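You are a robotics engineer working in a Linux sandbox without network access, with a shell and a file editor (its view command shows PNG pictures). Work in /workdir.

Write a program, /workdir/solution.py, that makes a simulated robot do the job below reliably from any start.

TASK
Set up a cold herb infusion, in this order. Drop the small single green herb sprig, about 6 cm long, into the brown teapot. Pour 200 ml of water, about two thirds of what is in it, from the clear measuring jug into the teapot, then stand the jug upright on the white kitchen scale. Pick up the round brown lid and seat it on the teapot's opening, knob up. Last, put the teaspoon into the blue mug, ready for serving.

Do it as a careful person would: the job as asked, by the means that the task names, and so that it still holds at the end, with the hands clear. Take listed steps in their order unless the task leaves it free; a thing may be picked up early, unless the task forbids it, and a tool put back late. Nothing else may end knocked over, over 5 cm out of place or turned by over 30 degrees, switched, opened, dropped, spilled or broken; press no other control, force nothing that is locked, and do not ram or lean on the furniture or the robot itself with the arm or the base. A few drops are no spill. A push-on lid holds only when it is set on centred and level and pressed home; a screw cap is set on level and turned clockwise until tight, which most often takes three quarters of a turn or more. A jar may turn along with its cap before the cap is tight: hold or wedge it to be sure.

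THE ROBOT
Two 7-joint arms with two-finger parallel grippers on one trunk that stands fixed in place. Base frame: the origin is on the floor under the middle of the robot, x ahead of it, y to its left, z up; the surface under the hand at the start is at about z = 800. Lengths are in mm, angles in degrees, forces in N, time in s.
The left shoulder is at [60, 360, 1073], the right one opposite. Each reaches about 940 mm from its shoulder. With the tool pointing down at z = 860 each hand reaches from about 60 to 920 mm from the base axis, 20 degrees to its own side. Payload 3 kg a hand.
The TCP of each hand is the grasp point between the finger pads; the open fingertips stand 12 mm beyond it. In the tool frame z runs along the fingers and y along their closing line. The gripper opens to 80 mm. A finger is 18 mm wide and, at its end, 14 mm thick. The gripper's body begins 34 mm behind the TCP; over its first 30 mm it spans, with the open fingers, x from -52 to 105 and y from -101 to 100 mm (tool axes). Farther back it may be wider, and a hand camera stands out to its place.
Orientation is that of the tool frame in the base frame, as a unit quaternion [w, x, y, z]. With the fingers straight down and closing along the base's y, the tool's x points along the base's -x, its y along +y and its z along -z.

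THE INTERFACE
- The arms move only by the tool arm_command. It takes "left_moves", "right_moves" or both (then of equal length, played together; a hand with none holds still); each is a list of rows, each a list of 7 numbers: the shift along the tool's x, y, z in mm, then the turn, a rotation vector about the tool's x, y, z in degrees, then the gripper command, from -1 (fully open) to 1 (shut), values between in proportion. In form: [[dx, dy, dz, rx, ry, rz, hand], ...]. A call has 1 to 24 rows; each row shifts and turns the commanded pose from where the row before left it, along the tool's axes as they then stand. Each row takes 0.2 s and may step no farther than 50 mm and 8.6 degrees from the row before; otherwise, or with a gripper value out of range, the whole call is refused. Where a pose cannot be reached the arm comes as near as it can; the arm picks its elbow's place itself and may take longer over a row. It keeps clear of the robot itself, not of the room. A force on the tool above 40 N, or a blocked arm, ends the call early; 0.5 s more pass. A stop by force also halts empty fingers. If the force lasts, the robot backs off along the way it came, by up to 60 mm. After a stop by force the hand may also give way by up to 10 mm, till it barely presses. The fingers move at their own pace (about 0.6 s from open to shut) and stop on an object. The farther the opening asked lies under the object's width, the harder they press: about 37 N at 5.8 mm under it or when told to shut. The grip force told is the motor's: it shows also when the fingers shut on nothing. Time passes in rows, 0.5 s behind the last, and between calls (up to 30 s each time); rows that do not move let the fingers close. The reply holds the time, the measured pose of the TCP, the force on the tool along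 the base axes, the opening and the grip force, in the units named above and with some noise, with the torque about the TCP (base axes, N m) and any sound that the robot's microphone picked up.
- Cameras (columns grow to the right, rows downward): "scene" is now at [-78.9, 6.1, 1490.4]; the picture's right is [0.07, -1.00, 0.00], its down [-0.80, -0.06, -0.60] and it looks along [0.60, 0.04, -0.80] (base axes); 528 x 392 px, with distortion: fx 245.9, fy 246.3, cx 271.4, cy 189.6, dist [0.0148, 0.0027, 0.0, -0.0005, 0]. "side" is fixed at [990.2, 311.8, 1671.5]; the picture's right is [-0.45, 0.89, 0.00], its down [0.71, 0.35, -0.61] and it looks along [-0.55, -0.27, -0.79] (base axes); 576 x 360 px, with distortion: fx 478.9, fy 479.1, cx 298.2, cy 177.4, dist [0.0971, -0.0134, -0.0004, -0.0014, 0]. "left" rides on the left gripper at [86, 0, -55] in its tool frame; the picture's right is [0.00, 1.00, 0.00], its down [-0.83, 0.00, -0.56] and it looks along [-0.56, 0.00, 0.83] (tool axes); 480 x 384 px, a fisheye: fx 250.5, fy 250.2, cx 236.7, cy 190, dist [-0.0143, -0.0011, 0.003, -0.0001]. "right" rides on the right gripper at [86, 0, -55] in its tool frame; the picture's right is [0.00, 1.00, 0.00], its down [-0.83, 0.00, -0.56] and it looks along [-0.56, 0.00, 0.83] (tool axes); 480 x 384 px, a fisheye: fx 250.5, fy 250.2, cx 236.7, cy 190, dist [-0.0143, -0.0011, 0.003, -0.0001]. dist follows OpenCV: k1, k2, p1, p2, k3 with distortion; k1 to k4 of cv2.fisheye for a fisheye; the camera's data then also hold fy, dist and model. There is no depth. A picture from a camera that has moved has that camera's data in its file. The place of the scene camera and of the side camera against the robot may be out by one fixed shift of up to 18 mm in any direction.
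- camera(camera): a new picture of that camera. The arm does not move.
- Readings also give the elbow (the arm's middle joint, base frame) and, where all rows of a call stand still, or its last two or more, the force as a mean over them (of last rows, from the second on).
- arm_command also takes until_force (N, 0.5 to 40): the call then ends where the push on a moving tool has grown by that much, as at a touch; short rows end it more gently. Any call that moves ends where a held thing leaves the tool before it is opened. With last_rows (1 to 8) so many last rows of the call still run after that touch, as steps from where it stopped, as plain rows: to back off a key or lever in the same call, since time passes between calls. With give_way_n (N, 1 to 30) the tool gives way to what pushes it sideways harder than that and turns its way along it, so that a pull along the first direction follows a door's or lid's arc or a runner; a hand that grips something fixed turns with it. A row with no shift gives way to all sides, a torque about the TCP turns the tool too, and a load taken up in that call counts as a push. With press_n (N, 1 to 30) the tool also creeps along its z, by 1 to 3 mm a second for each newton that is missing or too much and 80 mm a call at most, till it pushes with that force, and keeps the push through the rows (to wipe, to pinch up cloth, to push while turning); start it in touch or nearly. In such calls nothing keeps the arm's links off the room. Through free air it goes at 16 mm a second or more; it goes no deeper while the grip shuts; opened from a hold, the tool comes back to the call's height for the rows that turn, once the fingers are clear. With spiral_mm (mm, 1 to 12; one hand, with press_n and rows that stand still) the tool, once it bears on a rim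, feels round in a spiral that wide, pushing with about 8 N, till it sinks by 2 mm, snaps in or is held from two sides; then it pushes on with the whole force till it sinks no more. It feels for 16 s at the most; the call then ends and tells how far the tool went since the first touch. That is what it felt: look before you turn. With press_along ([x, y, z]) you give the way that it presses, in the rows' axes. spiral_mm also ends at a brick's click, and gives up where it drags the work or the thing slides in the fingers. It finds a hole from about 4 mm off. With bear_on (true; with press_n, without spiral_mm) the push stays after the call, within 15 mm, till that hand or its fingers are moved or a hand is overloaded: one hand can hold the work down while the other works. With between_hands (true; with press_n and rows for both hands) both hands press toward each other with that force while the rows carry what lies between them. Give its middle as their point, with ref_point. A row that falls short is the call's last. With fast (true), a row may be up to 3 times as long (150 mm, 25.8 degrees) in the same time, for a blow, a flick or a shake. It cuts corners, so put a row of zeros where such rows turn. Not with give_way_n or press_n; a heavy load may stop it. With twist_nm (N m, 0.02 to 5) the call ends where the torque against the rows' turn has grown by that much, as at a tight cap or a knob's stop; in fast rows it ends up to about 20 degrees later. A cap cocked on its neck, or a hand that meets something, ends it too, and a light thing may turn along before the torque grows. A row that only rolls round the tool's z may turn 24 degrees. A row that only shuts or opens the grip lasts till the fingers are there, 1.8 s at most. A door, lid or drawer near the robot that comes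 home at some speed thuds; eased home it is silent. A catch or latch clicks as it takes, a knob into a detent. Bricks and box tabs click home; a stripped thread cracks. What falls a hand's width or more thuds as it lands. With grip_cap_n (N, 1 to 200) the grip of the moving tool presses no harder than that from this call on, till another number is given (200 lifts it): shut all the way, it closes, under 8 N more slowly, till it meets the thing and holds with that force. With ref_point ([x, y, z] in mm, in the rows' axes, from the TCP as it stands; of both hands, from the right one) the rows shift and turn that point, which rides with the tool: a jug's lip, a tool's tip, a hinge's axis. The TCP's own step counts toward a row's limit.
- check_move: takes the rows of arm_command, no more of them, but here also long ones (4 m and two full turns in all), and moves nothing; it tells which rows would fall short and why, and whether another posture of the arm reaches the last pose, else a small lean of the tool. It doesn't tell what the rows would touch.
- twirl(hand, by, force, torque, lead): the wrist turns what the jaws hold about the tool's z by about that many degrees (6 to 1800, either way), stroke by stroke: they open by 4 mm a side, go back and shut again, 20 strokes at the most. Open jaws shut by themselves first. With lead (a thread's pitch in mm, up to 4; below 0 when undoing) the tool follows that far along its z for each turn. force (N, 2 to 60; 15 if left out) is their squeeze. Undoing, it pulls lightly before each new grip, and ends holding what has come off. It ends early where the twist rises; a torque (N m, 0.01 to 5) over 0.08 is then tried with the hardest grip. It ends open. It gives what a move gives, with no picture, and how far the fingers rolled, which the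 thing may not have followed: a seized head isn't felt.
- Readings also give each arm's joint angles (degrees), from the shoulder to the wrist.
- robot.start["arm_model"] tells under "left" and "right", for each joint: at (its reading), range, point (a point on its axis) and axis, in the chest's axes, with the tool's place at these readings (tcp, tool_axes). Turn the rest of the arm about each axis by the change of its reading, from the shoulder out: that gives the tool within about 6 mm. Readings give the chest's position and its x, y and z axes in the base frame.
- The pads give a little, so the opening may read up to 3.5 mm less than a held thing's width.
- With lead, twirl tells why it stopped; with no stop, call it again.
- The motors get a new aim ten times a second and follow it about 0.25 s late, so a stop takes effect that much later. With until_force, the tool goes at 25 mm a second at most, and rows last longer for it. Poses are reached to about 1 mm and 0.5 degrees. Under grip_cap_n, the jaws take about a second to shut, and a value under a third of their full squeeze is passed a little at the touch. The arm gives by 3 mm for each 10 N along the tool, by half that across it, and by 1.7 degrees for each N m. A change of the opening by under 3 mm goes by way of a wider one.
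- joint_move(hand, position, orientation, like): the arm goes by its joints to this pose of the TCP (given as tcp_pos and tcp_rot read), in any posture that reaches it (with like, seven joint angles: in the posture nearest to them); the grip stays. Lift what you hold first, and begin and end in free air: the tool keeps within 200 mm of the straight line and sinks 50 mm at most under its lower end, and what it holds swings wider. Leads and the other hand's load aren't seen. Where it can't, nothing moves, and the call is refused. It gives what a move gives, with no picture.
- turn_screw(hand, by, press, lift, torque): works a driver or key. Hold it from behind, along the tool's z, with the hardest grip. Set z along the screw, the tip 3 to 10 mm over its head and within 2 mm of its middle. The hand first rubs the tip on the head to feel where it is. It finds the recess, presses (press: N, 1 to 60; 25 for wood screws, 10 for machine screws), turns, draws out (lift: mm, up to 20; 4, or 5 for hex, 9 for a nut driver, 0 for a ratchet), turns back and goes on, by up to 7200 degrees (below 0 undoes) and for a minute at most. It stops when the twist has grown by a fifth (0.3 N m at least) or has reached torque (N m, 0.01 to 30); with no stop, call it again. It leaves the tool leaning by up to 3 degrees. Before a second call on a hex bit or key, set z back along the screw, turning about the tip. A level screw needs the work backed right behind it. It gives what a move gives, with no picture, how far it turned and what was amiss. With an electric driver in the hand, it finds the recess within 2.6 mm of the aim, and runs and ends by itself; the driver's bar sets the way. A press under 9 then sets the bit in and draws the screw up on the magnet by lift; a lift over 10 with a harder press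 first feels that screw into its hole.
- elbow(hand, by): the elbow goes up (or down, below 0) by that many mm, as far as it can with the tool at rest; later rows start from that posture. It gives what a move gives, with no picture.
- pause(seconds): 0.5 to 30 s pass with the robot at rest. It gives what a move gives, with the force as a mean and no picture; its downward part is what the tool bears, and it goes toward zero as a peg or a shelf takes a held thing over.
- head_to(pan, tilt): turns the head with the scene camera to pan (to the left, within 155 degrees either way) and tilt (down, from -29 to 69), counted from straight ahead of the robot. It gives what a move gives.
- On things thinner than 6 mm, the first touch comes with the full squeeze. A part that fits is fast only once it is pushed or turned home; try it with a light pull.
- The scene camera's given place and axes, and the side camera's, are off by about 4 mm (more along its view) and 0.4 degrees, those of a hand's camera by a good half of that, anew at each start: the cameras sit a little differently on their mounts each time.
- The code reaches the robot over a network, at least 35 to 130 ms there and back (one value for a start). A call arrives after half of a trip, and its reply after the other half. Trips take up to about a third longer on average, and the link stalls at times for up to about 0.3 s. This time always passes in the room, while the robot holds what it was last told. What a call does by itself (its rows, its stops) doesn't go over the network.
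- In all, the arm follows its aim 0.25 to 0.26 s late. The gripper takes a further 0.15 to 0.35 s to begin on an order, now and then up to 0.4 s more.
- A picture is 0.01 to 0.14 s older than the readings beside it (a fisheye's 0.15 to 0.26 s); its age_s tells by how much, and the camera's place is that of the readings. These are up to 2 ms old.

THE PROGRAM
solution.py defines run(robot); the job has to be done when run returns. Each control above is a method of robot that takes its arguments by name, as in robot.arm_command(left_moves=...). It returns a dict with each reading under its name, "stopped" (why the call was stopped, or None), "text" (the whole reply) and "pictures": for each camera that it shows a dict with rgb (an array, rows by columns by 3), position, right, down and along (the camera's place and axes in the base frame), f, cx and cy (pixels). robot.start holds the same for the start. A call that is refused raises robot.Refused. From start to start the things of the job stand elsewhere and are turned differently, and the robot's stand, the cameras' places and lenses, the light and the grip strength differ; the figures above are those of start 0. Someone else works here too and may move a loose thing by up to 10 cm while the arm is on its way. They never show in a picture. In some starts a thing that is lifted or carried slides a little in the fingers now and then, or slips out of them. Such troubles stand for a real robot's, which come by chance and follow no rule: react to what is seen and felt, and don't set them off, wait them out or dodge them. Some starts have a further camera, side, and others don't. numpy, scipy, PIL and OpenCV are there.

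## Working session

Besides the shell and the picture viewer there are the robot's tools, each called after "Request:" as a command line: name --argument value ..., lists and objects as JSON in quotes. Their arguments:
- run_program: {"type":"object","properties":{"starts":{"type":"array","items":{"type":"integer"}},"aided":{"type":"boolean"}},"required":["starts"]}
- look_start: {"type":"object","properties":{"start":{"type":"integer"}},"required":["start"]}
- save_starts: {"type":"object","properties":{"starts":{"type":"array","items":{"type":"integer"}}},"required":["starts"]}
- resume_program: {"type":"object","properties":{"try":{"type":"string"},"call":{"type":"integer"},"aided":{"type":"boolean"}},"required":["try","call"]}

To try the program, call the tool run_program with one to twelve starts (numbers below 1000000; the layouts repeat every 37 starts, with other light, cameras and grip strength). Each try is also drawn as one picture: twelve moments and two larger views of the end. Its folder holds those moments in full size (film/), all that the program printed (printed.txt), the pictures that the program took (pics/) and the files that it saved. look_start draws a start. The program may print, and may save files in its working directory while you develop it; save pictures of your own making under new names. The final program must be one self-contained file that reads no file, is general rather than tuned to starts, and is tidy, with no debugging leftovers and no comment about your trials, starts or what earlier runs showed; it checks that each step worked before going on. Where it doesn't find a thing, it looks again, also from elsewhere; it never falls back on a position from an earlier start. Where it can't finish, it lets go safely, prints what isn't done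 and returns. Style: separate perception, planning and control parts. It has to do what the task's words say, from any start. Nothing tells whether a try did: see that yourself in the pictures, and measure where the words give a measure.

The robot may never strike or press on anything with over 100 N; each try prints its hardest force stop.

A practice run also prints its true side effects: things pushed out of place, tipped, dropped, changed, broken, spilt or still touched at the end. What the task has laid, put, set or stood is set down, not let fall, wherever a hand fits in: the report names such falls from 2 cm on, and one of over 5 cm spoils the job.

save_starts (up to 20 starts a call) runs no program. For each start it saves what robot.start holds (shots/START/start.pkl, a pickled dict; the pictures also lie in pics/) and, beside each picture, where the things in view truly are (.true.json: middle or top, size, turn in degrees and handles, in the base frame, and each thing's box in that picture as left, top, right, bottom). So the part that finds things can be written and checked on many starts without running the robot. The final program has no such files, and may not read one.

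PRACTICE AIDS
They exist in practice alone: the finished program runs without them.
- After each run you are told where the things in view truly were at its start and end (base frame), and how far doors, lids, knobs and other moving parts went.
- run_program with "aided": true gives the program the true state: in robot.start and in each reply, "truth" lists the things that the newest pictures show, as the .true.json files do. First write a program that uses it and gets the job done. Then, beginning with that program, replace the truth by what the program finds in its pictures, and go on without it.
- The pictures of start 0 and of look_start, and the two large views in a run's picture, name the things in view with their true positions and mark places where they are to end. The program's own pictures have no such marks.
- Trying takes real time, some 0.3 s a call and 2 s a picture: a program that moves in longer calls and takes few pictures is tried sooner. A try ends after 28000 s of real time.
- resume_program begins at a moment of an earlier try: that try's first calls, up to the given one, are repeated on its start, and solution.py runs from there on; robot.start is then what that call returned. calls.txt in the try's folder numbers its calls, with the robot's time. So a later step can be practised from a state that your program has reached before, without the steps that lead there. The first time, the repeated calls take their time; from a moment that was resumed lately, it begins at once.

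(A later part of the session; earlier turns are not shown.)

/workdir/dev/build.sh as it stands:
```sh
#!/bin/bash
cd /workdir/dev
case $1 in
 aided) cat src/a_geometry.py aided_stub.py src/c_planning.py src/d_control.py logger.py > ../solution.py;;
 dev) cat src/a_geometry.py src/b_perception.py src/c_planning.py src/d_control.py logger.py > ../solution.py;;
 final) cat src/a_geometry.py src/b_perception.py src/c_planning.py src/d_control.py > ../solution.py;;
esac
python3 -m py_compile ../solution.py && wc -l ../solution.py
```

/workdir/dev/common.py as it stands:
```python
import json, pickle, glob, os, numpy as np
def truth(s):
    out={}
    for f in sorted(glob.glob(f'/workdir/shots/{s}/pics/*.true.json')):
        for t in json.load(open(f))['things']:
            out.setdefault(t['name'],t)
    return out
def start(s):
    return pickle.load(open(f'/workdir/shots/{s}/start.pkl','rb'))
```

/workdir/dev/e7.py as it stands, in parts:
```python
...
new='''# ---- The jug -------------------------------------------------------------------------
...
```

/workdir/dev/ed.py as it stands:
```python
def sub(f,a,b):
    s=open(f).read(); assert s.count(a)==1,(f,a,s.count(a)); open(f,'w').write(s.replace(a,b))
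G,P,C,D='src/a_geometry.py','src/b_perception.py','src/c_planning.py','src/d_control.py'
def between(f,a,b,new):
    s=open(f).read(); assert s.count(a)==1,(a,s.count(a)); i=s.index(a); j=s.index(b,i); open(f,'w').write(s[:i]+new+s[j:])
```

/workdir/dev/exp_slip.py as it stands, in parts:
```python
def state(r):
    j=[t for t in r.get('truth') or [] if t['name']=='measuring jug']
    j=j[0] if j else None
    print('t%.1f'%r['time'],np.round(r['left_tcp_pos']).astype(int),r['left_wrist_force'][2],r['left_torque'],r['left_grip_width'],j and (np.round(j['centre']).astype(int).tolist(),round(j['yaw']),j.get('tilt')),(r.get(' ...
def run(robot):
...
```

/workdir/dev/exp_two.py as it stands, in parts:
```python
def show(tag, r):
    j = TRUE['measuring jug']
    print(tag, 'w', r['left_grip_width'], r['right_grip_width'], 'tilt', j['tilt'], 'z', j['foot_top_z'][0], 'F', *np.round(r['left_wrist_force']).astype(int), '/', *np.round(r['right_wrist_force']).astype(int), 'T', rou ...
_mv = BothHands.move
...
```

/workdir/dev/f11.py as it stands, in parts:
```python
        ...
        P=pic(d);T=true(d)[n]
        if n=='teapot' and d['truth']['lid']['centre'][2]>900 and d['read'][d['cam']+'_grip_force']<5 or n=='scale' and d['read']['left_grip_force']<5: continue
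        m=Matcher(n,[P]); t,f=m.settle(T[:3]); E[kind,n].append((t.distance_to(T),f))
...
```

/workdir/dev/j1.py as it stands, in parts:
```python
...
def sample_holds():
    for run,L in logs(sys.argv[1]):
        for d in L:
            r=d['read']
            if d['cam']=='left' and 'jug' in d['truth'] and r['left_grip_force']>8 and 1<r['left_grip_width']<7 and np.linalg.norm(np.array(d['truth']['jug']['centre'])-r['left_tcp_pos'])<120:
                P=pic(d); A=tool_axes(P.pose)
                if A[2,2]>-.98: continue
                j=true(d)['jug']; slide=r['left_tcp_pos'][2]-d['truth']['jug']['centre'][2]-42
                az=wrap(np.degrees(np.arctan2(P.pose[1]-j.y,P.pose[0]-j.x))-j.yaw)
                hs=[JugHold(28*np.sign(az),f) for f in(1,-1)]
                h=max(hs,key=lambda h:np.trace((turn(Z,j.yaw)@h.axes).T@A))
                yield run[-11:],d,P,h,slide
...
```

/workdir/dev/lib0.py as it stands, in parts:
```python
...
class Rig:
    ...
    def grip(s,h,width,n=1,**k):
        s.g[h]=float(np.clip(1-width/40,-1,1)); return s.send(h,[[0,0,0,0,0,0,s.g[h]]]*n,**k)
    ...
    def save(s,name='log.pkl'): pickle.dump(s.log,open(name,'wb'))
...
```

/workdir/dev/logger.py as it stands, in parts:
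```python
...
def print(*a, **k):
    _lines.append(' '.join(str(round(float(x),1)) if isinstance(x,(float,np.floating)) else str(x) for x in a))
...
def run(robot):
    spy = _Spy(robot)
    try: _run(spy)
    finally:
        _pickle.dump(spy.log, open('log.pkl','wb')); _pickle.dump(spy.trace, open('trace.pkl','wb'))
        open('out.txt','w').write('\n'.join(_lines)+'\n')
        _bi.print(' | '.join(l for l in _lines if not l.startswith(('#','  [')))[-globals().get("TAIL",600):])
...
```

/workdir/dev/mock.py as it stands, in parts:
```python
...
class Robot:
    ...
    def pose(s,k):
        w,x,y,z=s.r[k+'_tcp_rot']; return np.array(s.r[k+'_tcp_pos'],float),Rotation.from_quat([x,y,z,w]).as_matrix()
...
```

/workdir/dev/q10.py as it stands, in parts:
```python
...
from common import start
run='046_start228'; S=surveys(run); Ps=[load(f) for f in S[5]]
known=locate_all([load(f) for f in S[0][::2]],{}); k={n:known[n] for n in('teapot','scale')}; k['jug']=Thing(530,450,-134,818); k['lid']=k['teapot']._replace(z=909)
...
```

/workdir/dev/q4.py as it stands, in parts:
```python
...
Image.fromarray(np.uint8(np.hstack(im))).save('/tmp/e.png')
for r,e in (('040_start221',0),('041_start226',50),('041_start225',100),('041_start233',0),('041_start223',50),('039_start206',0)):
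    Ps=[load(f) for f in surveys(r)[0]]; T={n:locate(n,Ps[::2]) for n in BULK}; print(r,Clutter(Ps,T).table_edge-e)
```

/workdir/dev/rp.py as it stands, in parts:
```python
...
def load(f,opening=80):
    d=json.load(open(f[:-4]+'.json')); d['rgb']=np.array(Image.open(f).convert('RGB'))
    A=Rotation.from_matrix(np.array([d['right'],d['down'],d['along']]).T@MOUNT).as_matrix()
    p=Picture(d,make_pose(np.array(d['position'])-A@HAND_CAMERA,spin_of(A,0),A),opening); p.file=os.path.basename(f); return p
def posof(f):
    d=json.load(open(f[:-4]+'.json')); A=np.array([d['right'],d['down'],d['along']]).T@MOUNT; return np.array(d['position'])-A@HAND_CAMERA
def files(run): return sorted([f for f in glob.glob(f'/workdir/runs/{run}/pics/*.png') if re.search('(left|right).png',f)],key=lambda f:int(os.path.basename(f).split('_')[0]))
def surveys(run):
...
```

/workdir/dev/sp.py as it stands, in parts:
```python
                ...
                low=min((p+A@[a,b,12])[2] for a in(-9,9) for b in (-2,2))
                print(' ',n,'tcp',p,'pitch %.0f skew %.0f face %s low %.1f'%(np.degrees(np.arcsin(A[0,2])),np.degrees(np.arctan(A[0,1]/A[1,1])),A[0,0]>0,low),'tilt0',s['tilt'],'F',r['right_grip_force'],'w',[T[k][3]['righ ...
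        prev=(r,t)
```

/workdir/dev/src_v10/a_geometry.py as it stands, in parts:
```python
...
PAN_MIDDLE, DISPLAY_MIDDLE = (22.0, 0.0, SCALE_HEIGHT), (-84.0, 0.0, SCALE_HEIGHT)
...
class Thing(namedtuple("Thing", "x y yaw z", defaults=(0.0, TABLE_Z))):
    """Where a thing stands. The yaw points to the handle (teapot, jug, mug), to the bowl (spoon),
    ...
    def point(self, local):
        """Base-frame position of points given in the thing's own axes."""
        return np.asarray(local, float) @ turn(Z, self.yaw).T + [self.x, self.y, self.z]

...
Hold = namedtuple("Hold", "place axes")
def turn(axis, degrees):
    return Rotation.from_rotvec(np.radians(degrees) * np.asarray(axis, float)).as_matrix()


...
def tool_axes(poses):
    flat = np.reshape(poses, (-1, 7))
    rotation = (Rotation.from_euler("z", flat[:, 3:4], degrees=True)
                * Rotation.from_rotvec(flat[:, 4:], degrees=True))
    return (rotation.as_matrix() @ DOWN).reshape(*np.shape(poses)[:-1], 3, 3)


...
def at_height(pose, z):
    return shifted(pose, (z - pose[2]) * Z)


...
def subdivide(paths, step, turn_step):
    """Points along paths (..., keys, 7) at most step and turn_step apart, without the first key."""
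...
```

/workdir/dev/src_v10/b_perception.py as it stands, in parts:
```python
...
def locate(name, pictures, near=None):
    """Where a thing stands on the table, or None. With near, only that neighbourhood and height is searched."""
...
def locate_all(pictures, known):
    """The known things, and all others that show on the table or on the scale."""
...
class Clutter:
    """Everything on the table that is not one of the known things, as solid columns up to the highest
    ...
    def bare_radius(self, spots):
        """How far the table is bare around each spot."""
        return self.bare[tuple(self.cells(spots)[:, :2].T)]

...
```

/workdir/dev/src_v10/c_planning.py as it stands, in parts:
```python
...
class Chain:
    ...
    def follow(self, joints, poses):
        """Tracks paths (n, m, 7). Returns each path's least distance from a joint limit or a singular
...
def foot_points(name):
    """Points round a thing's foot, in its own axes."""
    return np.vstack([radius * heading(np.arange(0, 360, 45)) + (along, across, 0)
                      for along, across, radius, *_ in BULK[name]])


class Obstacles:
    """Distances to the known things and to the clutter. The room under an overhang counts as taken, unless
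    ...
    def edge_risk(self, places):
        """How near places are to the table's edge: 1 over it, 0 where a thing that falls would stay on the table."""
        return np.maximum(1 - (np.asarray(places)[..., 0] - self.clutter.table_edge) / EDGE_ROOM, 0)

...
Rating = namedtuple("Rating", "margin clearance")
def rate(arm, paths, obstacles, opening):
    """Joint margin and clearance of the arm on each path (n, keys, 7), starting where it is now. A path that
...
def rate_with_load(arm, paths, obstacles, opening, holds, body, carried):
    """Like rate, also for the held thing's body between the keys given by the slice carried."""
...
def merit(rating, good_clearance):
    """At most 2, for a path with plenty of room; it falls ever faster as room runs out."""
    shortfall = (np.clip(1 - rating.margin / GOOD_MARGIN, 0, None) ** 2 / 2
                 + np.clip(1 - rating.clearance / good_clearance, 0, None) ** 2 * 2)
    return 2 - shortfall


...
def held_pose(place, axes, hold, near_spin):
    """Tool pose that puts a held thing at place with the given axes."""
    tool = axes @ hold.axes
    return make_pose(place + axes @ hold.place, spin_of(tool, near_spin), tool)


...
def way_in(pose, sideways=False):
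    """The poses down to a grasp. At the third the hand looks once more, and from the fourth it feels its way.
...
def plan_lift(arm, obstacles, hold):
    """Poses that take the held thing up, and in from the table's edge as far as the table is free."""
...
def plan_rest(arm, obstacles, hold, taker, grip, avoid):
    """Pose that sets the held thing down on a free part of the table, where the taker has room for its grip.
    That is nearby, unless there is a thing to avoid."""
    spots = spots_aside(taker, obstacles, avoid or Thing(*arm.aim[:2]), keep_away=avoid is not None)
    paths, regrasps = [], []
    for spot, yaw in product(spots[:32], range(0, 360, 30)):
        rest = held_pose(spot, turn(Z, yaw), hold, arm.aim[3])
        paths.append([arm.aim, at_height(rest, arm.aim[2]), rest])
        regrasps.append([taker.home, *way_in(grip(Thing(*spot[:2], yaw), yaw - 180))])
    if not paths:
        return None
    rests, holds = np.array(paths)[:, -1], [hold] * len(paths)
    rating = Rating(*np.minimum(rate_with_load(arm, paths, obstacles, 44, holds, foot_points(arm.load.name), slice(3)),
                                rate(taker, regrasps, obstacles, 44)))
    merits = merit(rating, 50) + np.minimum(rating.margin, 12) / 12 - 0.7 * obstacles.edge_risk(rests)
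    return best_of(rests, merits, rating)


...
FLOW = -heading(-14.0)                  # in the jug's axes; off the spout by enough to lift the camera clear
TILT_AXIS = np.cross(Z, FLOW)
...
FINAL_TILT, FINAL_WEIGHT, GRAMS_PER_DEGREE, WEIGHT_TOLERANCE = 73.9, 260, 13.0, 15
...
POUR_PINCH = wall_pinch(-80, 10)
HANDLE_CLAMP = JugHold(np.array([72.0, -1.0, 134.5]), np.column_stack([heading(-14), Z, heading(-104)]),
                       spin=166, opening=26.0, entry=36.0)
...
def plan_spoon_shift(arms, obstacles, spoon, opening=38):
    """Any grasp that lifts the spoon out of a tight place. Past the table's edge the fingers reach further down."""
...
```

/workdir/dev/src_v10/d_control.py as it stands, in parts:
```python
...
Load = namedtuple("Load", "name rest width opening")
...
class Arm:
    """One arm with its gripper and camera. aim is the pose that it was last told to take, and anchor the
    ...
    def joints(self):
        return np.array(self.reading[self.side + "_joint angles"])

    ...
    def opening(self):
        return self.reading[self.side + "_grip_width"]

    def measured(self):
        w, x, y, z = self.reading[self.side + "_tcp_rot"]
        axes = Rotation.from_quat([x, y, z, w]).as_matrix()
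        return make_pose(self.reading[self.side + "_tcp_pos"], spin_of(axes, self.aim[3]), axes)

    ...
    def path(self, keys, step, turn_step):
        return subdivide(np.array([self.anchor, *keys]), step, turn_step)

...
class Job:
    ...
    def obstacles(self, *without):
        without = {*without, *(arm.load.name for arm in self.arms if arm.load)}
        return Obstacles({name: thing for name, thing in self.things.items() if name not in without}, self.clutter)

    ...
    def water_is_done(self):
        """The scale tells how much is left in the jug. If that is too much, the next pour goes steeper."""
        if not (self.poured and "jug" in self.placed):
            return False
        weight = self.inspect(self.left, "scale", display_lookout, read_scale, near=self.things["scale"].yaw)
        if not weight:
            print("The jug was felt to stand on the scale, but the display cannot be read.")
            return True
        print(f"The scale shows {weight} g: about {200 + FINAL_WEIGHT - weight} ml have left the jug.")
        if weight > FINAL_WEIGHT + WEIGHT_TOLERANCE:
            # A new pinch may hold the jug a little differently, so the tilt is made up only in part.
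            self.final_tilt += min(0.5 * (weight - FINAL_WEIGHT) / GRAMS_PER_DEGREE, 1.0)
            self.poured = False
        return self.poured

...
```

```bash
cd /workdir/dev
sed -n 500,572p src/c_planning.py
cat > q12.py <<'E'
exec(open('rp.py').read())
np.set_printoptions(suppress=True,precision=2,linewidth=200)
def R(r,s):
    w,x,y,z=r[s+'_tcp_rot']; return Rotation.from_quat([x,y,z,w]).as_matrix()
for f in sorted(glob.glob('/workdir/runs/0[34]*/trace.pkl')):
    run=f.split('/')[-2]
    if int(run[:3])<35: continue
    T=pickle.load(open(f,'rb')); W=[int(x) for x in re.findall(r'shows (\d+) g',open(f.replace('trace.pkl','out.txt')).read())]
    both=[i for i,t in enumerate(T) if 'left_grip_width' in t[3] and t[3]['left_grip_width']<8 and t[3]['right_grip_width']<15]
    if not both: continue
    groups=np.split(both,np.flatnonzero(np.diff(both)>3)+1); k=0
    for g in groups:
        r0=T[g[0]][3]; up={s:R(r0,s).T@Z for s in('left','right')}
        tl=np.array([[np.degrees(np.arccos(np.clip((R(T[i][3],s)@up[s])[2],-1,1))) for s in up] for i in g])
        if tl.max()<65: continue
        j=[n for n,i in enumerate(g) if T[i][1]=='pause' and tl[n,0]>65][-1]; r=T[g[j]][3]
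        print(run,W[k] if k<len(W) else None,tl[j-2],tl[j-1],tl[j],'w',[r0[s+'_grip_width'] for s in up],[r[s+'_grip_width'] for s in up],'F',r['left_grip_force'],r['left_wrist_force'],r['right_wrist_force'],r['left_torque'],r['right_torque']); k+=1
E
python3 q12.py
```

```text
    axes = turn(heading(azimuth + 90), JUG_WALL_SLOPE) @ turn(Z, spin) @ DOWN
    return JugHold(55.6 * heading(azimuth) + 114 * Z, axes, spin, 34.0, 55.0)


POUR_PINCH = wall_pinch(-80, 10)
HANDLE_CLAMP = JugHold(np.array([72.0, -1.0, 134.5]), np.column_stack([heading(-14), Z, heading(-104)]),
                       spin=166, opening=26.0, entry=36.0)

Route = namedtuple("Route", "hold stances")         # how one hand takes the jug from the first stance to the last
Pour = namedtuple("Pour", "start yaw margin clearance")


def plan_pours(arms, obstacles, starts, pot):
    """The ways in which both hands can pour from any of the stances, the best first."""
    options = list(product(starts, np.arange(-152, -119, 8)))
    if not options:
        return []
    ways = np.array([pouring_way(start, pot, yaw) for start, yaw in options])
    ratings = []
    for arm, hold in zip(arms, (POUR_PINCH, HANDLE_CLAMP)):
        paths = np.concatenate([[hold.approach(start)[:-1] for start, _ in options], hold.poses(ways)], 1)
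        ratings.append(rate_with_load(arm, paths, obstacles, hold.opening, [hold] * len(paths), JUG_BODY,
                                      slice(4, None)))
    margins, rooms = np.minimum(*ratings)
    # Two arms on one jug have to keep well away from their limits.
    merits = sum(merit(rating, 22) for rating in ratings) + np.minimum(margins, 12) / 4
    return [Pour(*options[k], margins[k], rooms[k]) for k in np.argsort(-merits) if rooms[k] > 0]


def pouring_places(arms, obstacles, pot):
    """Free places for the jug, with its handle towards the robot, from which both hands can pour."""
    spots = free_spots(obstacles, grid_points(pot.x + np.arange(-220, -69, 30), pot.y + np.arange(155, 276, 30), (0,)))
    starts = with_room(obstacles, [np.r_[spot, yaw, 0.0] for spot in spots[:20] for yaw in (-182, -172, -162)])
    return list({tuple(pour.start): pour.start for pour in plan_pours(arms, obstacles, starts, pot)}.values())


def one_hand_ways(start, goal, lift):
    """The stances of the upright jug from start to goal, if it turns on the way and if it turns at the end."""
    first, last = (raised(stance, max(start[2], goal[2]) + lift) for stance in (start, goal))
    return [np.vstack([start, np.linspace(first, between, 4), np.linspace(between, last, 4)[1:], goal])
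            for between in (last, np.r_[last[:3], first[3:]])]


def best_route(arm, obstacles, options):
    """The best route for options (hold, start, goal, penalty). A higher one has to be much freer to be better."""
    best, best_merit = None, -np.inf
    for rank, lift in enumerate(LIFTS):
        if not options or best_merit > 2 - 0.5 * rank:
            break
        routes, penalties = zip(*[(Route(hold, stances), penalty + abs(goal[3] - start[3]) / 2500)
                                  for hold, start, goal, penalty in options
                                  for stances in one_hand_ways(start, goal, lift)])
        paths = [np.vstack([[arm.aim] * 3 if arm.load else hold.approach(stances[0])[:-1], hold.poses(stances)])
                 for hold, stances in routes]
        rating = rate_with_load(arm, paths, obstacles, POUR_PINCH.opening, [hold for hold, _ in routes], JUG_BODY,
                                slice(4, -1))
        merits = merit(rating, 36) - penalties - 0.5 * rank
        k = best_of(range(len(routes)), merits, rating)
        if k is not None and merits[k] > best_merit:
            best, best_merit = routes[k], merits[k]
    return best


def plan_jug_shift(arm, obstacles, jug, goals):
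    """A pinch and a route to one of the goals, which come in the order of preference."""
    holds = [wall_pinch(azimuth, azimuth + side) for azimuth in (-110, -80, -50, 50, 80, 110) for side in (90, -90)]
    return best_route(arm, obstacles, [
        (hold, standing(jug._replace(yaw=spin - hold.spin)), np.r_[goal[:3], end - hold.spin, 0.0], 0.04 * rank)
        for (rank, goal), hold in product(enumerate(goals[:5]), holds)
        for spin in spins_like(jug.yaw + hold.spin) for end in spins_like(goal[3] + hold.spin)
        if abs(end - spin) < 270])


035_start14 253 [67.51 68.85] [73.22 74.47] [73.22 74.47] w [2.8, 10.1] [2.8, 10.0] F 34.6 [6.1, 2.6, 2.0] [-5.2, -2.7, -4.8] [0.17, -0.25, 0.25] [-0.34, 0.38, 0.15]
035_start16 268 [67.78 67.81] [73.33 73.38] [73.33 73.38] w [3.1, 10.5] [3.1, 9.9] F 27.9 [-1.7, 1.2, 0.3] [3.1, -2.0, -3.0] [-0.15, -0.32, -0.08] [0.08, -0.03, -0.02]
037_start101 291 [67.52 67.42] [71.09 70.88] [71.09 70.81] w [2.9, 10.5] [2.9, 10.4] F 20.9 [2.1, 1.6, -1.9] [-0.8, -1.6, -0.7] [0.08, -0.1, 0.13] [-0.05, 0.15, 0.05]
037_start101 280 [67.7  67.53] [72.32 71.96] [72.42 71.88] w [2.8, 10.0] [2.8, 9.9] F 20.8 [-1.6, -1.4, 1.1] [1.0, 0.8, -3.6] [0.01, -0.17, -0.03] [0.03, -0.06, -0.06]
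037_start101 264 [67.53 67.64] [72.96 73.04] [72.95 72.9 ] w [2.8, 10.4] [2.8, 10.0] F 21.2 [3.9, 0.1, 1.0] [-4.0, -0.3, -3.1] [0.07, -0.24, 0.16] [-0.17, 0.2, 0.04]
037_start107 299 [67.46 67.07] [71.37 70.84] [71.33 70.77] w [2.9, 10.1] [2.8, 9.6] F 38.2 [-3.6, 2.9, -1.7] [2.8, -2.0, -1.8] [-0.09, -0.27, -0.17] [0.03, 0.0, 0.0]
037_start107 281 [67.77 67.13] [72.37 71.65] [72.37 71.65] w [2.8, 10.2] [2.8, 9.9] F 37.9 [-1.9, 2.3, -0.8] [1.4, -2.3, -1.4] [-0.05, -0.35, -0.16] [-0.02, 0.15, 0.08]
037_start107 269 [67.97 67.96] [73.29 73.36] [73.32 73.39] w [2.8, 9.8] [2.8, 9.7] F 38.3 [-1.6, 3.3, -3.5] [2.4, -2.9, 1.8] [0.18, -0.17, 0.02] [-0.08, 0.12, 0.05]
037_start22 261 [67.82 67.92] [73.53 73.49] [73.56 73.49] w [2.8, 10.5] [2.9, 10.1] F 32.6 [1.6, -1.1, 2.7] [-2.4, 0.1, -5.1] [0.12, -0.32, 0.05] [-0.26, 0.21, 0.03]
037_start29 286 [67.17 67.55] [70.97 71.24] [71.05 71.17] w [3.0, 10.3] [3.0, 10.3] F 23.0 [1.3, 4.2, 0.1] [-1.2, -3.4, -2.6] [-0.03, -0.3, 0.21] [-0.12, 0.25, 0.01]
037_start29 286 [68.38 67.63] [72.51 71.79] [72.51 71.79] w [3.3, 10.3] [3.3, 10.0] F 22.7 [0.1, 2.9, -2.9] [0.1, -2.9, -0.4] [0.1, -0.04, 0.07] [-0.04, 0.01, 0.01]
037_start29 266 [67.9  68.04] [73.51 73.44] [73.76 73.53] w [2.9, 10.1] [2.9, 9.7] F 23.1 [-0.2, 0.7, -3.4] [0.5, -1.0, 0.5] [0.12, -0.17, 0.01] [0.04, 0.14, -0.01]
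038_start101 266 [68.3  67.81] [74.18 73.62] [74.28 73.62] w [2.8, 10.3] [2.8, 9.9] F 21.3 [2.6, 1.7, -2.1] [-3.1, -1.3, -0.8] [0.15, -0.08, 0.23] [-0.1, 0.13, 0.05]
038_start103 269 [67.84 68.29] [73.76 74.02] [73.76 74.02] w [2.8, 10.4] [2.7, 9.5] F 39.8 [-0.1, -2.2, -0.2] [0.6, 2.0, -3.6] [0.2, -0.19, -0.14] [-0.08, 0.05, 0.09]
038_start108 265 [67.44 67.75] [73.34 73.6 ] [73.47 73.6 ] w [2.7, 10.1] [2.9, 9.9] F 38.1 [-1.0, 4.1, -0.6] [0.7, -4.2, -2.8] [0.16, -0.35, 0.03] [-0.31, 0.19, 0.07]
038_start120 257 [67.68 67.94] [73.89 73.99] [73.85 73.89] w [2.9, 10.0] [2.9, 9.8] F 32.1 [-0.3, 4.8, -0.6] [-0.6, -4.2, -2.5] [0.06, -0.36, 0.08] [-0.26, 0.26, 0.1]
038_start122 268 [67.57 67.52] [73.5  73.58] [73.55 73.58] w [2.6, 10.0] [3.0, 9.8] F 36.3 [1.0, -0.8, 0.8] [-0.6, 0.4, -2.4] [0.12, -0.25, -0.05] [-0.08, 0.12, 0.01]
038_start126 244 [68.19 67.93] [73.85 73.75] [73.97 73.75] w [3.4, 11.2] [2.8, 10.7] F 32.7 [3.6, -2.8, -3.5] [-2.7, 4.5, 1.4] [0.25, 0.27, 0.03] [0.11, -0.13, -0.05]
038_start131 258 [67.91 67.94] [73.9  73.82] [74.   73.88] w [3.0, 10.1] [2.6, 10.2] F 41.0 [-1.2, 0.7, 1.5] [0.5, -0.8, -4.1] [0.11, -0.39, -0.08] [-0.18, 0.14, 0.09]
038_start132 266 [67.56 68.  ] [73.45 73.85] [73.47 73.74] w [3.0, 10.6] [3.0, 9.9] F 23.5 [-0.9, 1.6, 2.1] [0.9, -2.7, -4.5] [-0.03, -0.26, 0.03] [-0.1, 0.08, -0.01]
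038_start141 254 [67.31 68.26] [73.16 74.05] [73.16 74.12] w [3.0, 10.4] [2.6, 10.1] F 41.4 [4.2, 0.0, -1.9] [-4.0, -0.2, -1.6] [0.28, -0.29, 0.12] [-0.19, 0.43, 0.19]
038_start143 262 [67.45 67.48] [73.63 73.54] [73.62 73.5 ] w [3.2, 9.6] [3.2, 9.5] F 33.5 [-0.5, -1.2, 3.1] [0.8, 1.0, -4.3] [0.09, -0.4, -0.12] [-0.11, 0.11, 0.02]
```

```bash
cd /workdir/dev; for r in 038 039 040 041 046 048; do echo -n "$r: "; for d in ../runs/${r}_*; do grep -o "shows [0-9]* g" $d/printed.txt | cut -d' ' -f2 | tr '\n' '>' ; echo -n ' '; done; echo; done; cat ../runs/038_*/out.txt | grep -i -E "sound|hear" | sed 's/\[[0-9]*\]//' | sort | uniq -c | head
cat >> q12.py <<'E'
E
python3 - <<'E'
s=open('/workdir/dev/q12.py').read()
s=s.replace("for f in sorted(glob","D=[]\nfor f in sorted(glob",1)
i=s.index("        print(run,W[k]")
s=s[:i]+'''        row=[W[k]]; k+=1
        u={s:R(r,s)@up[s] for s in up}; ax=np.cross(Z,u['left']+u['right']); ax/=np.linalg.norm(ax)
        for s,h in(('left',POUR_PINCH),('right',HANDLE_CLAMP)):
            g0=h.axes@up[s]; fix=Rotation.from_rotvec(np.cross(g0,Z)).as_matrix()
            gj=fix@h.axes@R(r,s).T@Z
            row+=[np.degrees(np.arccos(gj[2]))-73.7,np.degrees(np.arctan2(gj[1],gj[0]))+14,np.degrees(g0@-FLOW),np.degrees(g0@TILT_AXIS),np.array(r[s+'_torque'])@ax,r0[s+'_grip_width']-r[s+'_grip_width'],r[s+'_grip_width']]
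        D.append(row+[r['left_grip_force']])
D=np.array(D); N=[s+n for s in'LR' for n in('tilt','roll','g0f','g0a','tq','dw','w')]+['F']
import itertools
y=D[:,0]+13*(D[:,1]+D[:,8])/2; print(np.std(y,ddof=1),y.mean(),np.std(D[D[:,1]>-.8,0],ddof=1))
res=[]
for n in(1,2,3,4):
    for c in itertools.combinations(range(len(N)),n):
        X=np.column_stack([np.ones(len(D)),D[:,1:][:,c]]); b=np.linalg.lstsq(X,D[:,0],rcond=None)[0]; H=np.diag(X@np.linalg.pinv(X)); e=(D[:,0]-X@b)/(1-H)
        res.append((n,np.sqrt(np.mean(e**2)),[N[i] for i in c],b))
for n in(1,2,3,4):
    for r in sorted([r for r in res if r[0]==n],key=lambda r:r[1])[:3]: print(r)
'''
exec(s)
E
```

```text
038: 266> 269> 265> 257> 268> 244> 258> 266> 254> 262> 
039: 264> 252> 261> 267> 268> 260> 268> 266> 262> 260> 
040: 263> 245> 263> 261> 261> 267> 276>262> 272> 257> 257> 268> 252> 
041: 262> 263> 269> 262> 258> 273> 270> 249> 265> 259> 
046: 263> 262> 268> 257> 271> 271> 266> 269> 264> 252> 263> 266> 
048: 258> 260> 254> 263> 278>259> 277>243> 258> 256> 264> 259> 254> 262> 
      6    heard: thud
6.11505186022829 260.551192246446 7.032069396699666
(1, np.float64(5.88959412360645), ['Rtilt'], array([261.66, -10.8 ]))
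(1, np.float64(8.126752176731681), ['Ltilt'], array([261.55, -11.92]))
(1, np.float64(11.283841622612908), ['Rg0f'], array([258.5 ,  28.94]))
(2, np.float64(4.413597282169724), ['Rtilt', 'Rw'], array([407.38, -11.31, -14.69]))
(2, np.float64(4.96534710812677), ['Lroll', 'Rtilt'], array([256.77,  13.46, -10.65]))
(2, np.float64(5.698625071102156), ['Ldw', 'Rtilt'], array([262.52, -14.93, -10.41]))
(3, np.float64(4.362494846850223), ['Ldw', 'Rtilt', 'Rw'], array([386.15,  -5.96, -11.08, -12.51]))
(3, np.float64(4.403065012737221), ['Lg0a', 'Rtilt', 'Rw'], array([407.43,  -9.29, -11.13, -14.6 ]))
(3, np.float64(4.423341472053126), ['Lroll', 'Rtilt', 'Rw'], array([375.55,   6.43, -11.13, -11.71]))
(4, np.float64(4.4104664577503945), ['Ltilt', 'Lroll', 'Rtilt', 'Rw'], array([373.25,  -3.  ,   8.07,  -8.87, -11.58]))
(4, np.float64(4.415976875083897), ['Ltilt', 'Ldw', 'Rtilt', 'Rw'], array([389.93,  -1.47,  -5.7 , -10.  , -12.91]))
(4, np.float64(4.416224486782048), ['Lg0a', 'Ldw', 'Rtilt', 'Rw'], array([389.86,  -7.11,  -4.93, -10.98, -12.82]))
```

```bash
cd /workdir/dev; cat q3.py; python3 - <<'E'
exec(open('rp.py').read())
from PIL import ImageDraw
out=[]
for run,name,t in(('048_start388','sprig',(443,138,-26)),('048_start390','spoon',(407,-337,67)),('048_start387','spoon',(450,-170,0))):
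    for S in surveys(run):
        s=locate(name,[load(f) for f in S[::2]]); print(run,os.path.basename(S[0]),s and np.round(s))
    for f in files(run):
        p=posof(f)
        if p[2]<900 and np.hypot(p[0]-t[0],p[1]-t[1])<(110 if run[-1]!='7' else 300): print(f,p.round(),load(f).pose.round()); out.append(f)
S=Image.new('RGB',(480*4,384*((len(out)+3)//4)))
for i,f in enumerate(out):
    im=Image.open(f).convert('RGB'); ImageDraw.Draw(im).text((5,5),f[-30:],fill='red'); S.paste(im,(480*(i%4),384*(i//4)))
S.save('v.png')
E
```

```text
exec(open('rp.py').read())
from PIL import ImageDraw
def sheet(run,lo,hi,out,n=4,sc=.66):
    S=sum(surveys(run),[]); F=[f for f in files(run) if f not in S and lo<=int(os.path.basename(f).split('_')[0])<=hi]
    w,h=int(480*sc),int(384*sc); im=Image.new('RGB',(w*n,h*((len(F)+n-1)//n)))
    for i,f in enumerate(F):
        c=Image.open(f).convert('RGB').resize((w,h),Image.LANCZOS); ImageDraw.Draw(c).text((3,3),os.path.basename(f)[:-4]+str(posof(f).round().astype(int)),fill=(255,255,0)); im.paste(c,(w*(i%n),h*(i//n)))
    im.save(out); print([os.path.basename(f)[:-4] for f in F],[os.path.basename(g[0])[:3] for g in surveys(run)])
if __name__=='__main__': sheet(sys.argv[1],int(sys.argv[2]),int(sys.argv[3]),sys.argv[4])
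048_start388 006_left.png [444. 138. 155. 800.]
048_start388 070_left.png [477. 163.  50. 800.]
048_start388 136_left.png None
048_start388 258_left.png None
048_start388 317_left.png None
/workdir/runs/048_start388/pics/044_left.png [444. 137. 873.] [444. 137. 873.   7.   0.  -0.  -0.]
/workdir/runs/048_start388/pics/107_right.png [477. 161. 874.] [477. 161. 874.  48.   0. -30.  -0.]
048_start390 006_left.png [ 404. -337.   68.  800.]
048_start390 073_left.png [ 404. -337.   68.  800.]
048_start390 200_left.png [ 404. -337.   68.  800.]
048_start390 259_left.png [ 404. -336.   68.  800.]
048_start390 305_left.png [ 425. -400.   66.  800.]
/workdir/runs/048_start390/pics/292_right.png [ 400. -355.  877.] [ 400. -355.  877. -112.    0.   30.    0.]
/workdir/runs/048_start390/pics/337_right.png [ 420. -419.  876.] [ 420. -419.  876. -114.   -0.   30.    0.]
048_start387 006_left.png [ 449. -171.    1.  800.]
048_start387 072_left.png [ 449. -171.    1.  800.]
048_start387 201_left.png [ 449. -171.    0.  800.]
048_start387 260_left.png [ 449. -171.    0.  800.]
048_start387 312_left.png [ 552. -352.  299.  800.]
048_start387 357_left.png [ 550. -343.  299.  800.]
/workdir/runs/048_start387/pics/234_left.png [384. -67. 897.] [384. -67. 897.  -0.  -0.  -0.   0.]
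/workdir/runs/048_start387/pics/242_left.png [381. -68. 898.] [381. -68. 898.  -0.  -0.  -0.   0.]
/workdir/runs/048_start387/pics/293_right.png [ 498. -172.  874.] [ 498. -172.  874.    1.    0.   15.   -0.]
/workdir/runs/048_start387/pics/344_right.png [ 544. -330.  877.] [ 544. -330.  877.  119.   -0.   29.    0.]
/workdir/runs/048_start387/pics/389_right.png [ 542. -322.  875.] [ 542. -322.  875.  120.    0.   30.    0.]
```

View /workdir/dev/v.png

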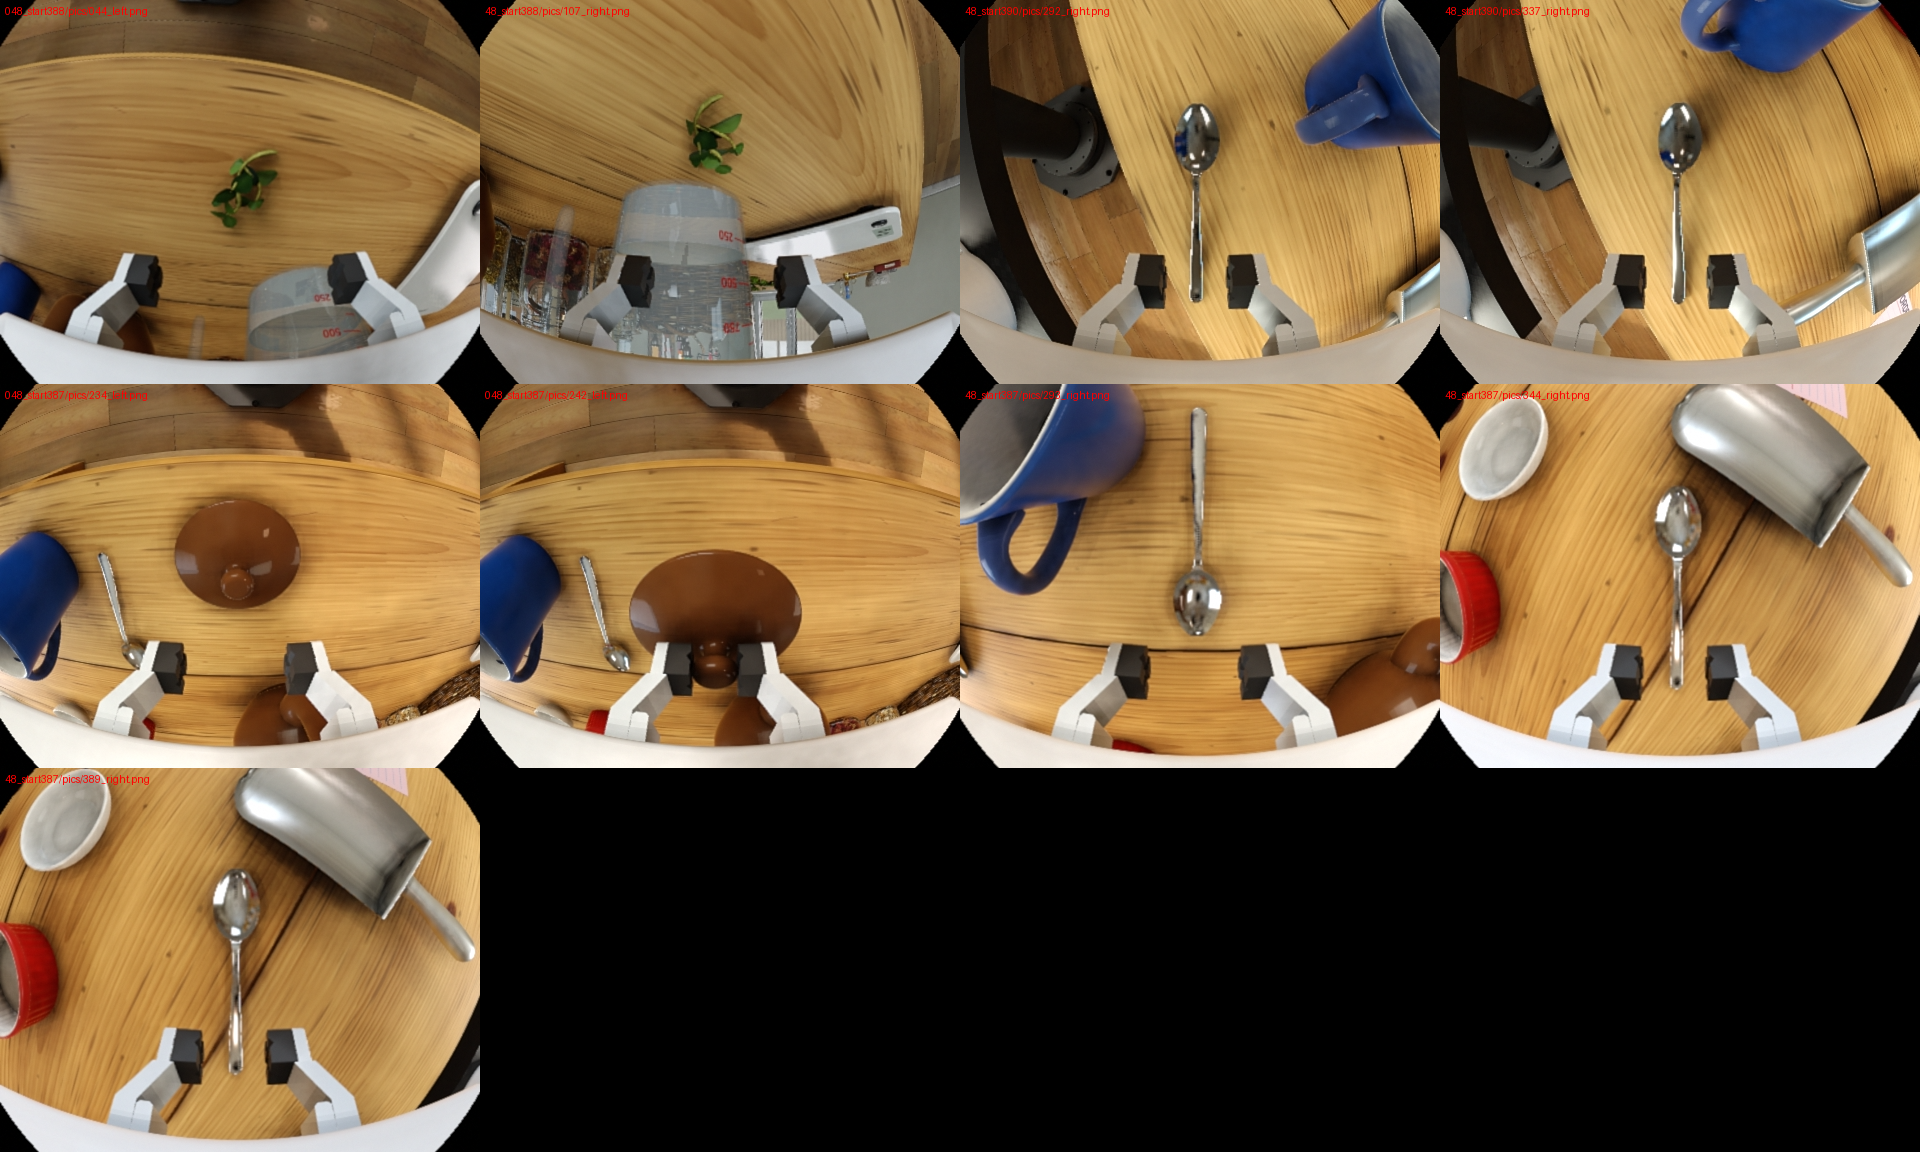

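```bash
cd /workdir/dev; python3 - <<'E'
exec(open('ed.py').read())
sub(D,'''        if weight > FINAL_WEIGHT + WEIGHT_TOLERANCE:
            # A new pinch may hold the jug a little differently, so the tilt is made up only in part.
            self.final_tilt += min(0.5 * (weight - FINAL_WEIGHT) / GRAMS_PER_DEGREE, 1.0)
''','''        excess = weight - FINAL_WEIGHT - WEIGHT_TOLERANCE
        if excess > 0:
            # Each grasp holds the jug a little differently, so the tilt is made up only in part.
            self.final_tilt += min(0.5 * excess / GRAMS_PER_DEGREE, 1.0)
''')
sub(C,'''    paths, regrasps = [], []
    for spot, yaw in product(spots[:32], range(0, 360, 30)):
        rest = held_pose(spot, turn(Z, yaw), hold, arm.aim[3])
        paths.append([arm.aim, at_height(rest, arm.aim[2]), rest])
        regrasps.append([taker.home, *way_in(grip(Thing(*spot[:2], yaw), yaw - 180))])
    if not paths:
        return None
    rests, holds = np.array(paths)[:, -1], [hold] * len(paths)
    rating = Rating(*np.minimum(rate_with_load(arm, paths, obstacles, 44, holds, foot_points(arm.load.name), slice(3)),
                                rate(taker, regrasps, obstacles, 44)))
    merits = merit(rating, 50) + np.minimum(rating.margin, 12) / 12 - 0.7 * obstacles.edge_risk(rests)
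''','''    foot, paths, regrasps, bare = foot_points(arm.load.name), [], [], []
    for spot, yaw in product(spots[:32], range(0, 360, 30)):
        thing, rest = Thing(*spot[:2], yaw), held_pose(spot, turn(Z, yaw), hold, arm.aim[3])
        paths.append([arm.aim, at_height(rest, arm.aim[2]), rest])
        regrasps.append([taker.home, *way_in(grip(thing, yaw - 180))])
        bare.append(obstacles.clutter.bare_radius(thing.point(foot)).min())
    if not paths:
        return None
    rests, holds = np.array(paths)[:, -1], [hold] * len(paths)
    rating = Rating(*np.minimum(rate_with_load(arm, paths, obstacles, 44, holds, foot, slice(3)),
                                rate(taker, regrasps, obstacles, 44)))
    merits = (merit(rating, 50) + np.minimum(rating.margin, 12) / 12 + np.minimum(bare, 40) / 100
              - 0.7 * obstacles.edge_risk(rests))
''')
E
cat > q13.py <<'E'
exec(open('rp.py').read())
from common import start
for run,si,lay in(('048_start387',3,17),('046_start228',5,6),('040_start221',3,36),('041_start258',3,36)):
    S=surveys(run); Ps=[load(f) for f in S[si]]
    known=locate_all([load(f) for f in S[0][::2]],{}); k={n:known[n] for n in('teapot','scale')}; k['jug']=Thing(*k['scale'].point(PAN_MIDDLE)[:2],-134,818); k['lid']=k['teapot']._replace(z=909)
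    T=locate_all(Ps[::2],k); C=Clutter(Ps,T)
    R=type('R',(),dict(start=start(lay)))(); arms=[Arm(R,s) for s in('left','right')]
    def go(a,*keys):
        m,_,j=a.chain.follow(a.joints,subdivide(np.array([[a.aim,*keys]]),30,10)); a.aim=keys[-1]; a.reading=dict(a.reading); a.reading[a.side+'_joint angles']=j[0]
    for a in arms: a.aim=a.home; a.reading=dict(a.reading); a.reading[a.side+'_joint angles']=a.home_joints
    O=Obstacles({n:t for n,t in T.items() if n!='spoon'},C); sp=T['spoon']
    g=plan_spoon_shift(arms,O,sp); a=g.arm; go(a,*g.way); back=turn(Z,-sp.yaw); hold=Hold(back@(a.aim[:3]-sp.point((0,0,0))),back@tool_axes(a.aim)); a.load=Load('spoon',a.aim,5,30)
    go(a,g.way[2]); go(a,*plan_lift(a,O,hold)); r=plan_rest(a,O,hold,arms[1],spoon_grip,None)
    A=tool_axes(r)@hold.axes.T; t=Thing(*(r[:3]-A@hold.place)[:2],np.degrees(np.arctan2(A[1,0],A[0,0])))
    print(run,a.side,'spoon',np.round(sp[:3]),'mug',np.round(T['mug'][:3]),'edge',round(C.table_edge),'->',np.round(t[:3]),'bare',C.bare_radius(t.point(foot_points('spoon'))).min().round())
E
SRC=src_v10 python3 q13.py & python3 q13.py > /tmp/new.txt; wait; echo; cat /tmp/new.txt
```

```text
048_start387 right spoon [ 449. -171.    0.] mug [ 393. -241.  357.] edge 327 -> [ 552. -350. -120.] bare 5.0
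046_start228 right spoon [ 615. -104.  242.] mug [ 448. -174.   33.] edge 373 -> [ 573. -275.  180.] bare 65.0
040_start221 left spoon [ 364. -194.   64.] mug [ 500. -118.  271.] edge 326 -> [ 526. -250.   60.] bare 28.0
041_start258 left spoon [ 355. -193.   64.] mug [ 493. -116.  272.] edge 324 -> [ 474. -250.  120.] bare 36.0

048_start387 right spoon [ 449. -171.    0.] mug [ 393. -241.  357.] edge 327 -> [ 552. -325.   60.] bare 30.0
046_start228 right spoon [ 615. -104.  242.] mug [ 448. -174.   33.] edge 373 -> [ 573. -275.  180.] bare 65.0
040_start221 left spoon [ 364. -194.   64.] mug [ 500. -118.  271.] edge 326 -> [ 476. -250.  120.] bare 40.0
041_start258 left spoon [ 355. -193.   64.] mug [ 493. -116.  272.] edge 324 -> [ 474. -250.  120.] bare 36.0
```

```bash
cd /workdir/dev; ./build.sh final; awk 'length>120' ../solution.py; time python3 mock.py 0 2>&1 | grep -E "Setback|Stopping|LIMIT|Error|Trace" | head -20; cp -r src src_v11; cp ../solution.py final_v11.py
```

```text
2078 ../solution.py
real	2m32.755s
user	4m58.664s
sys	0m1.483s
```

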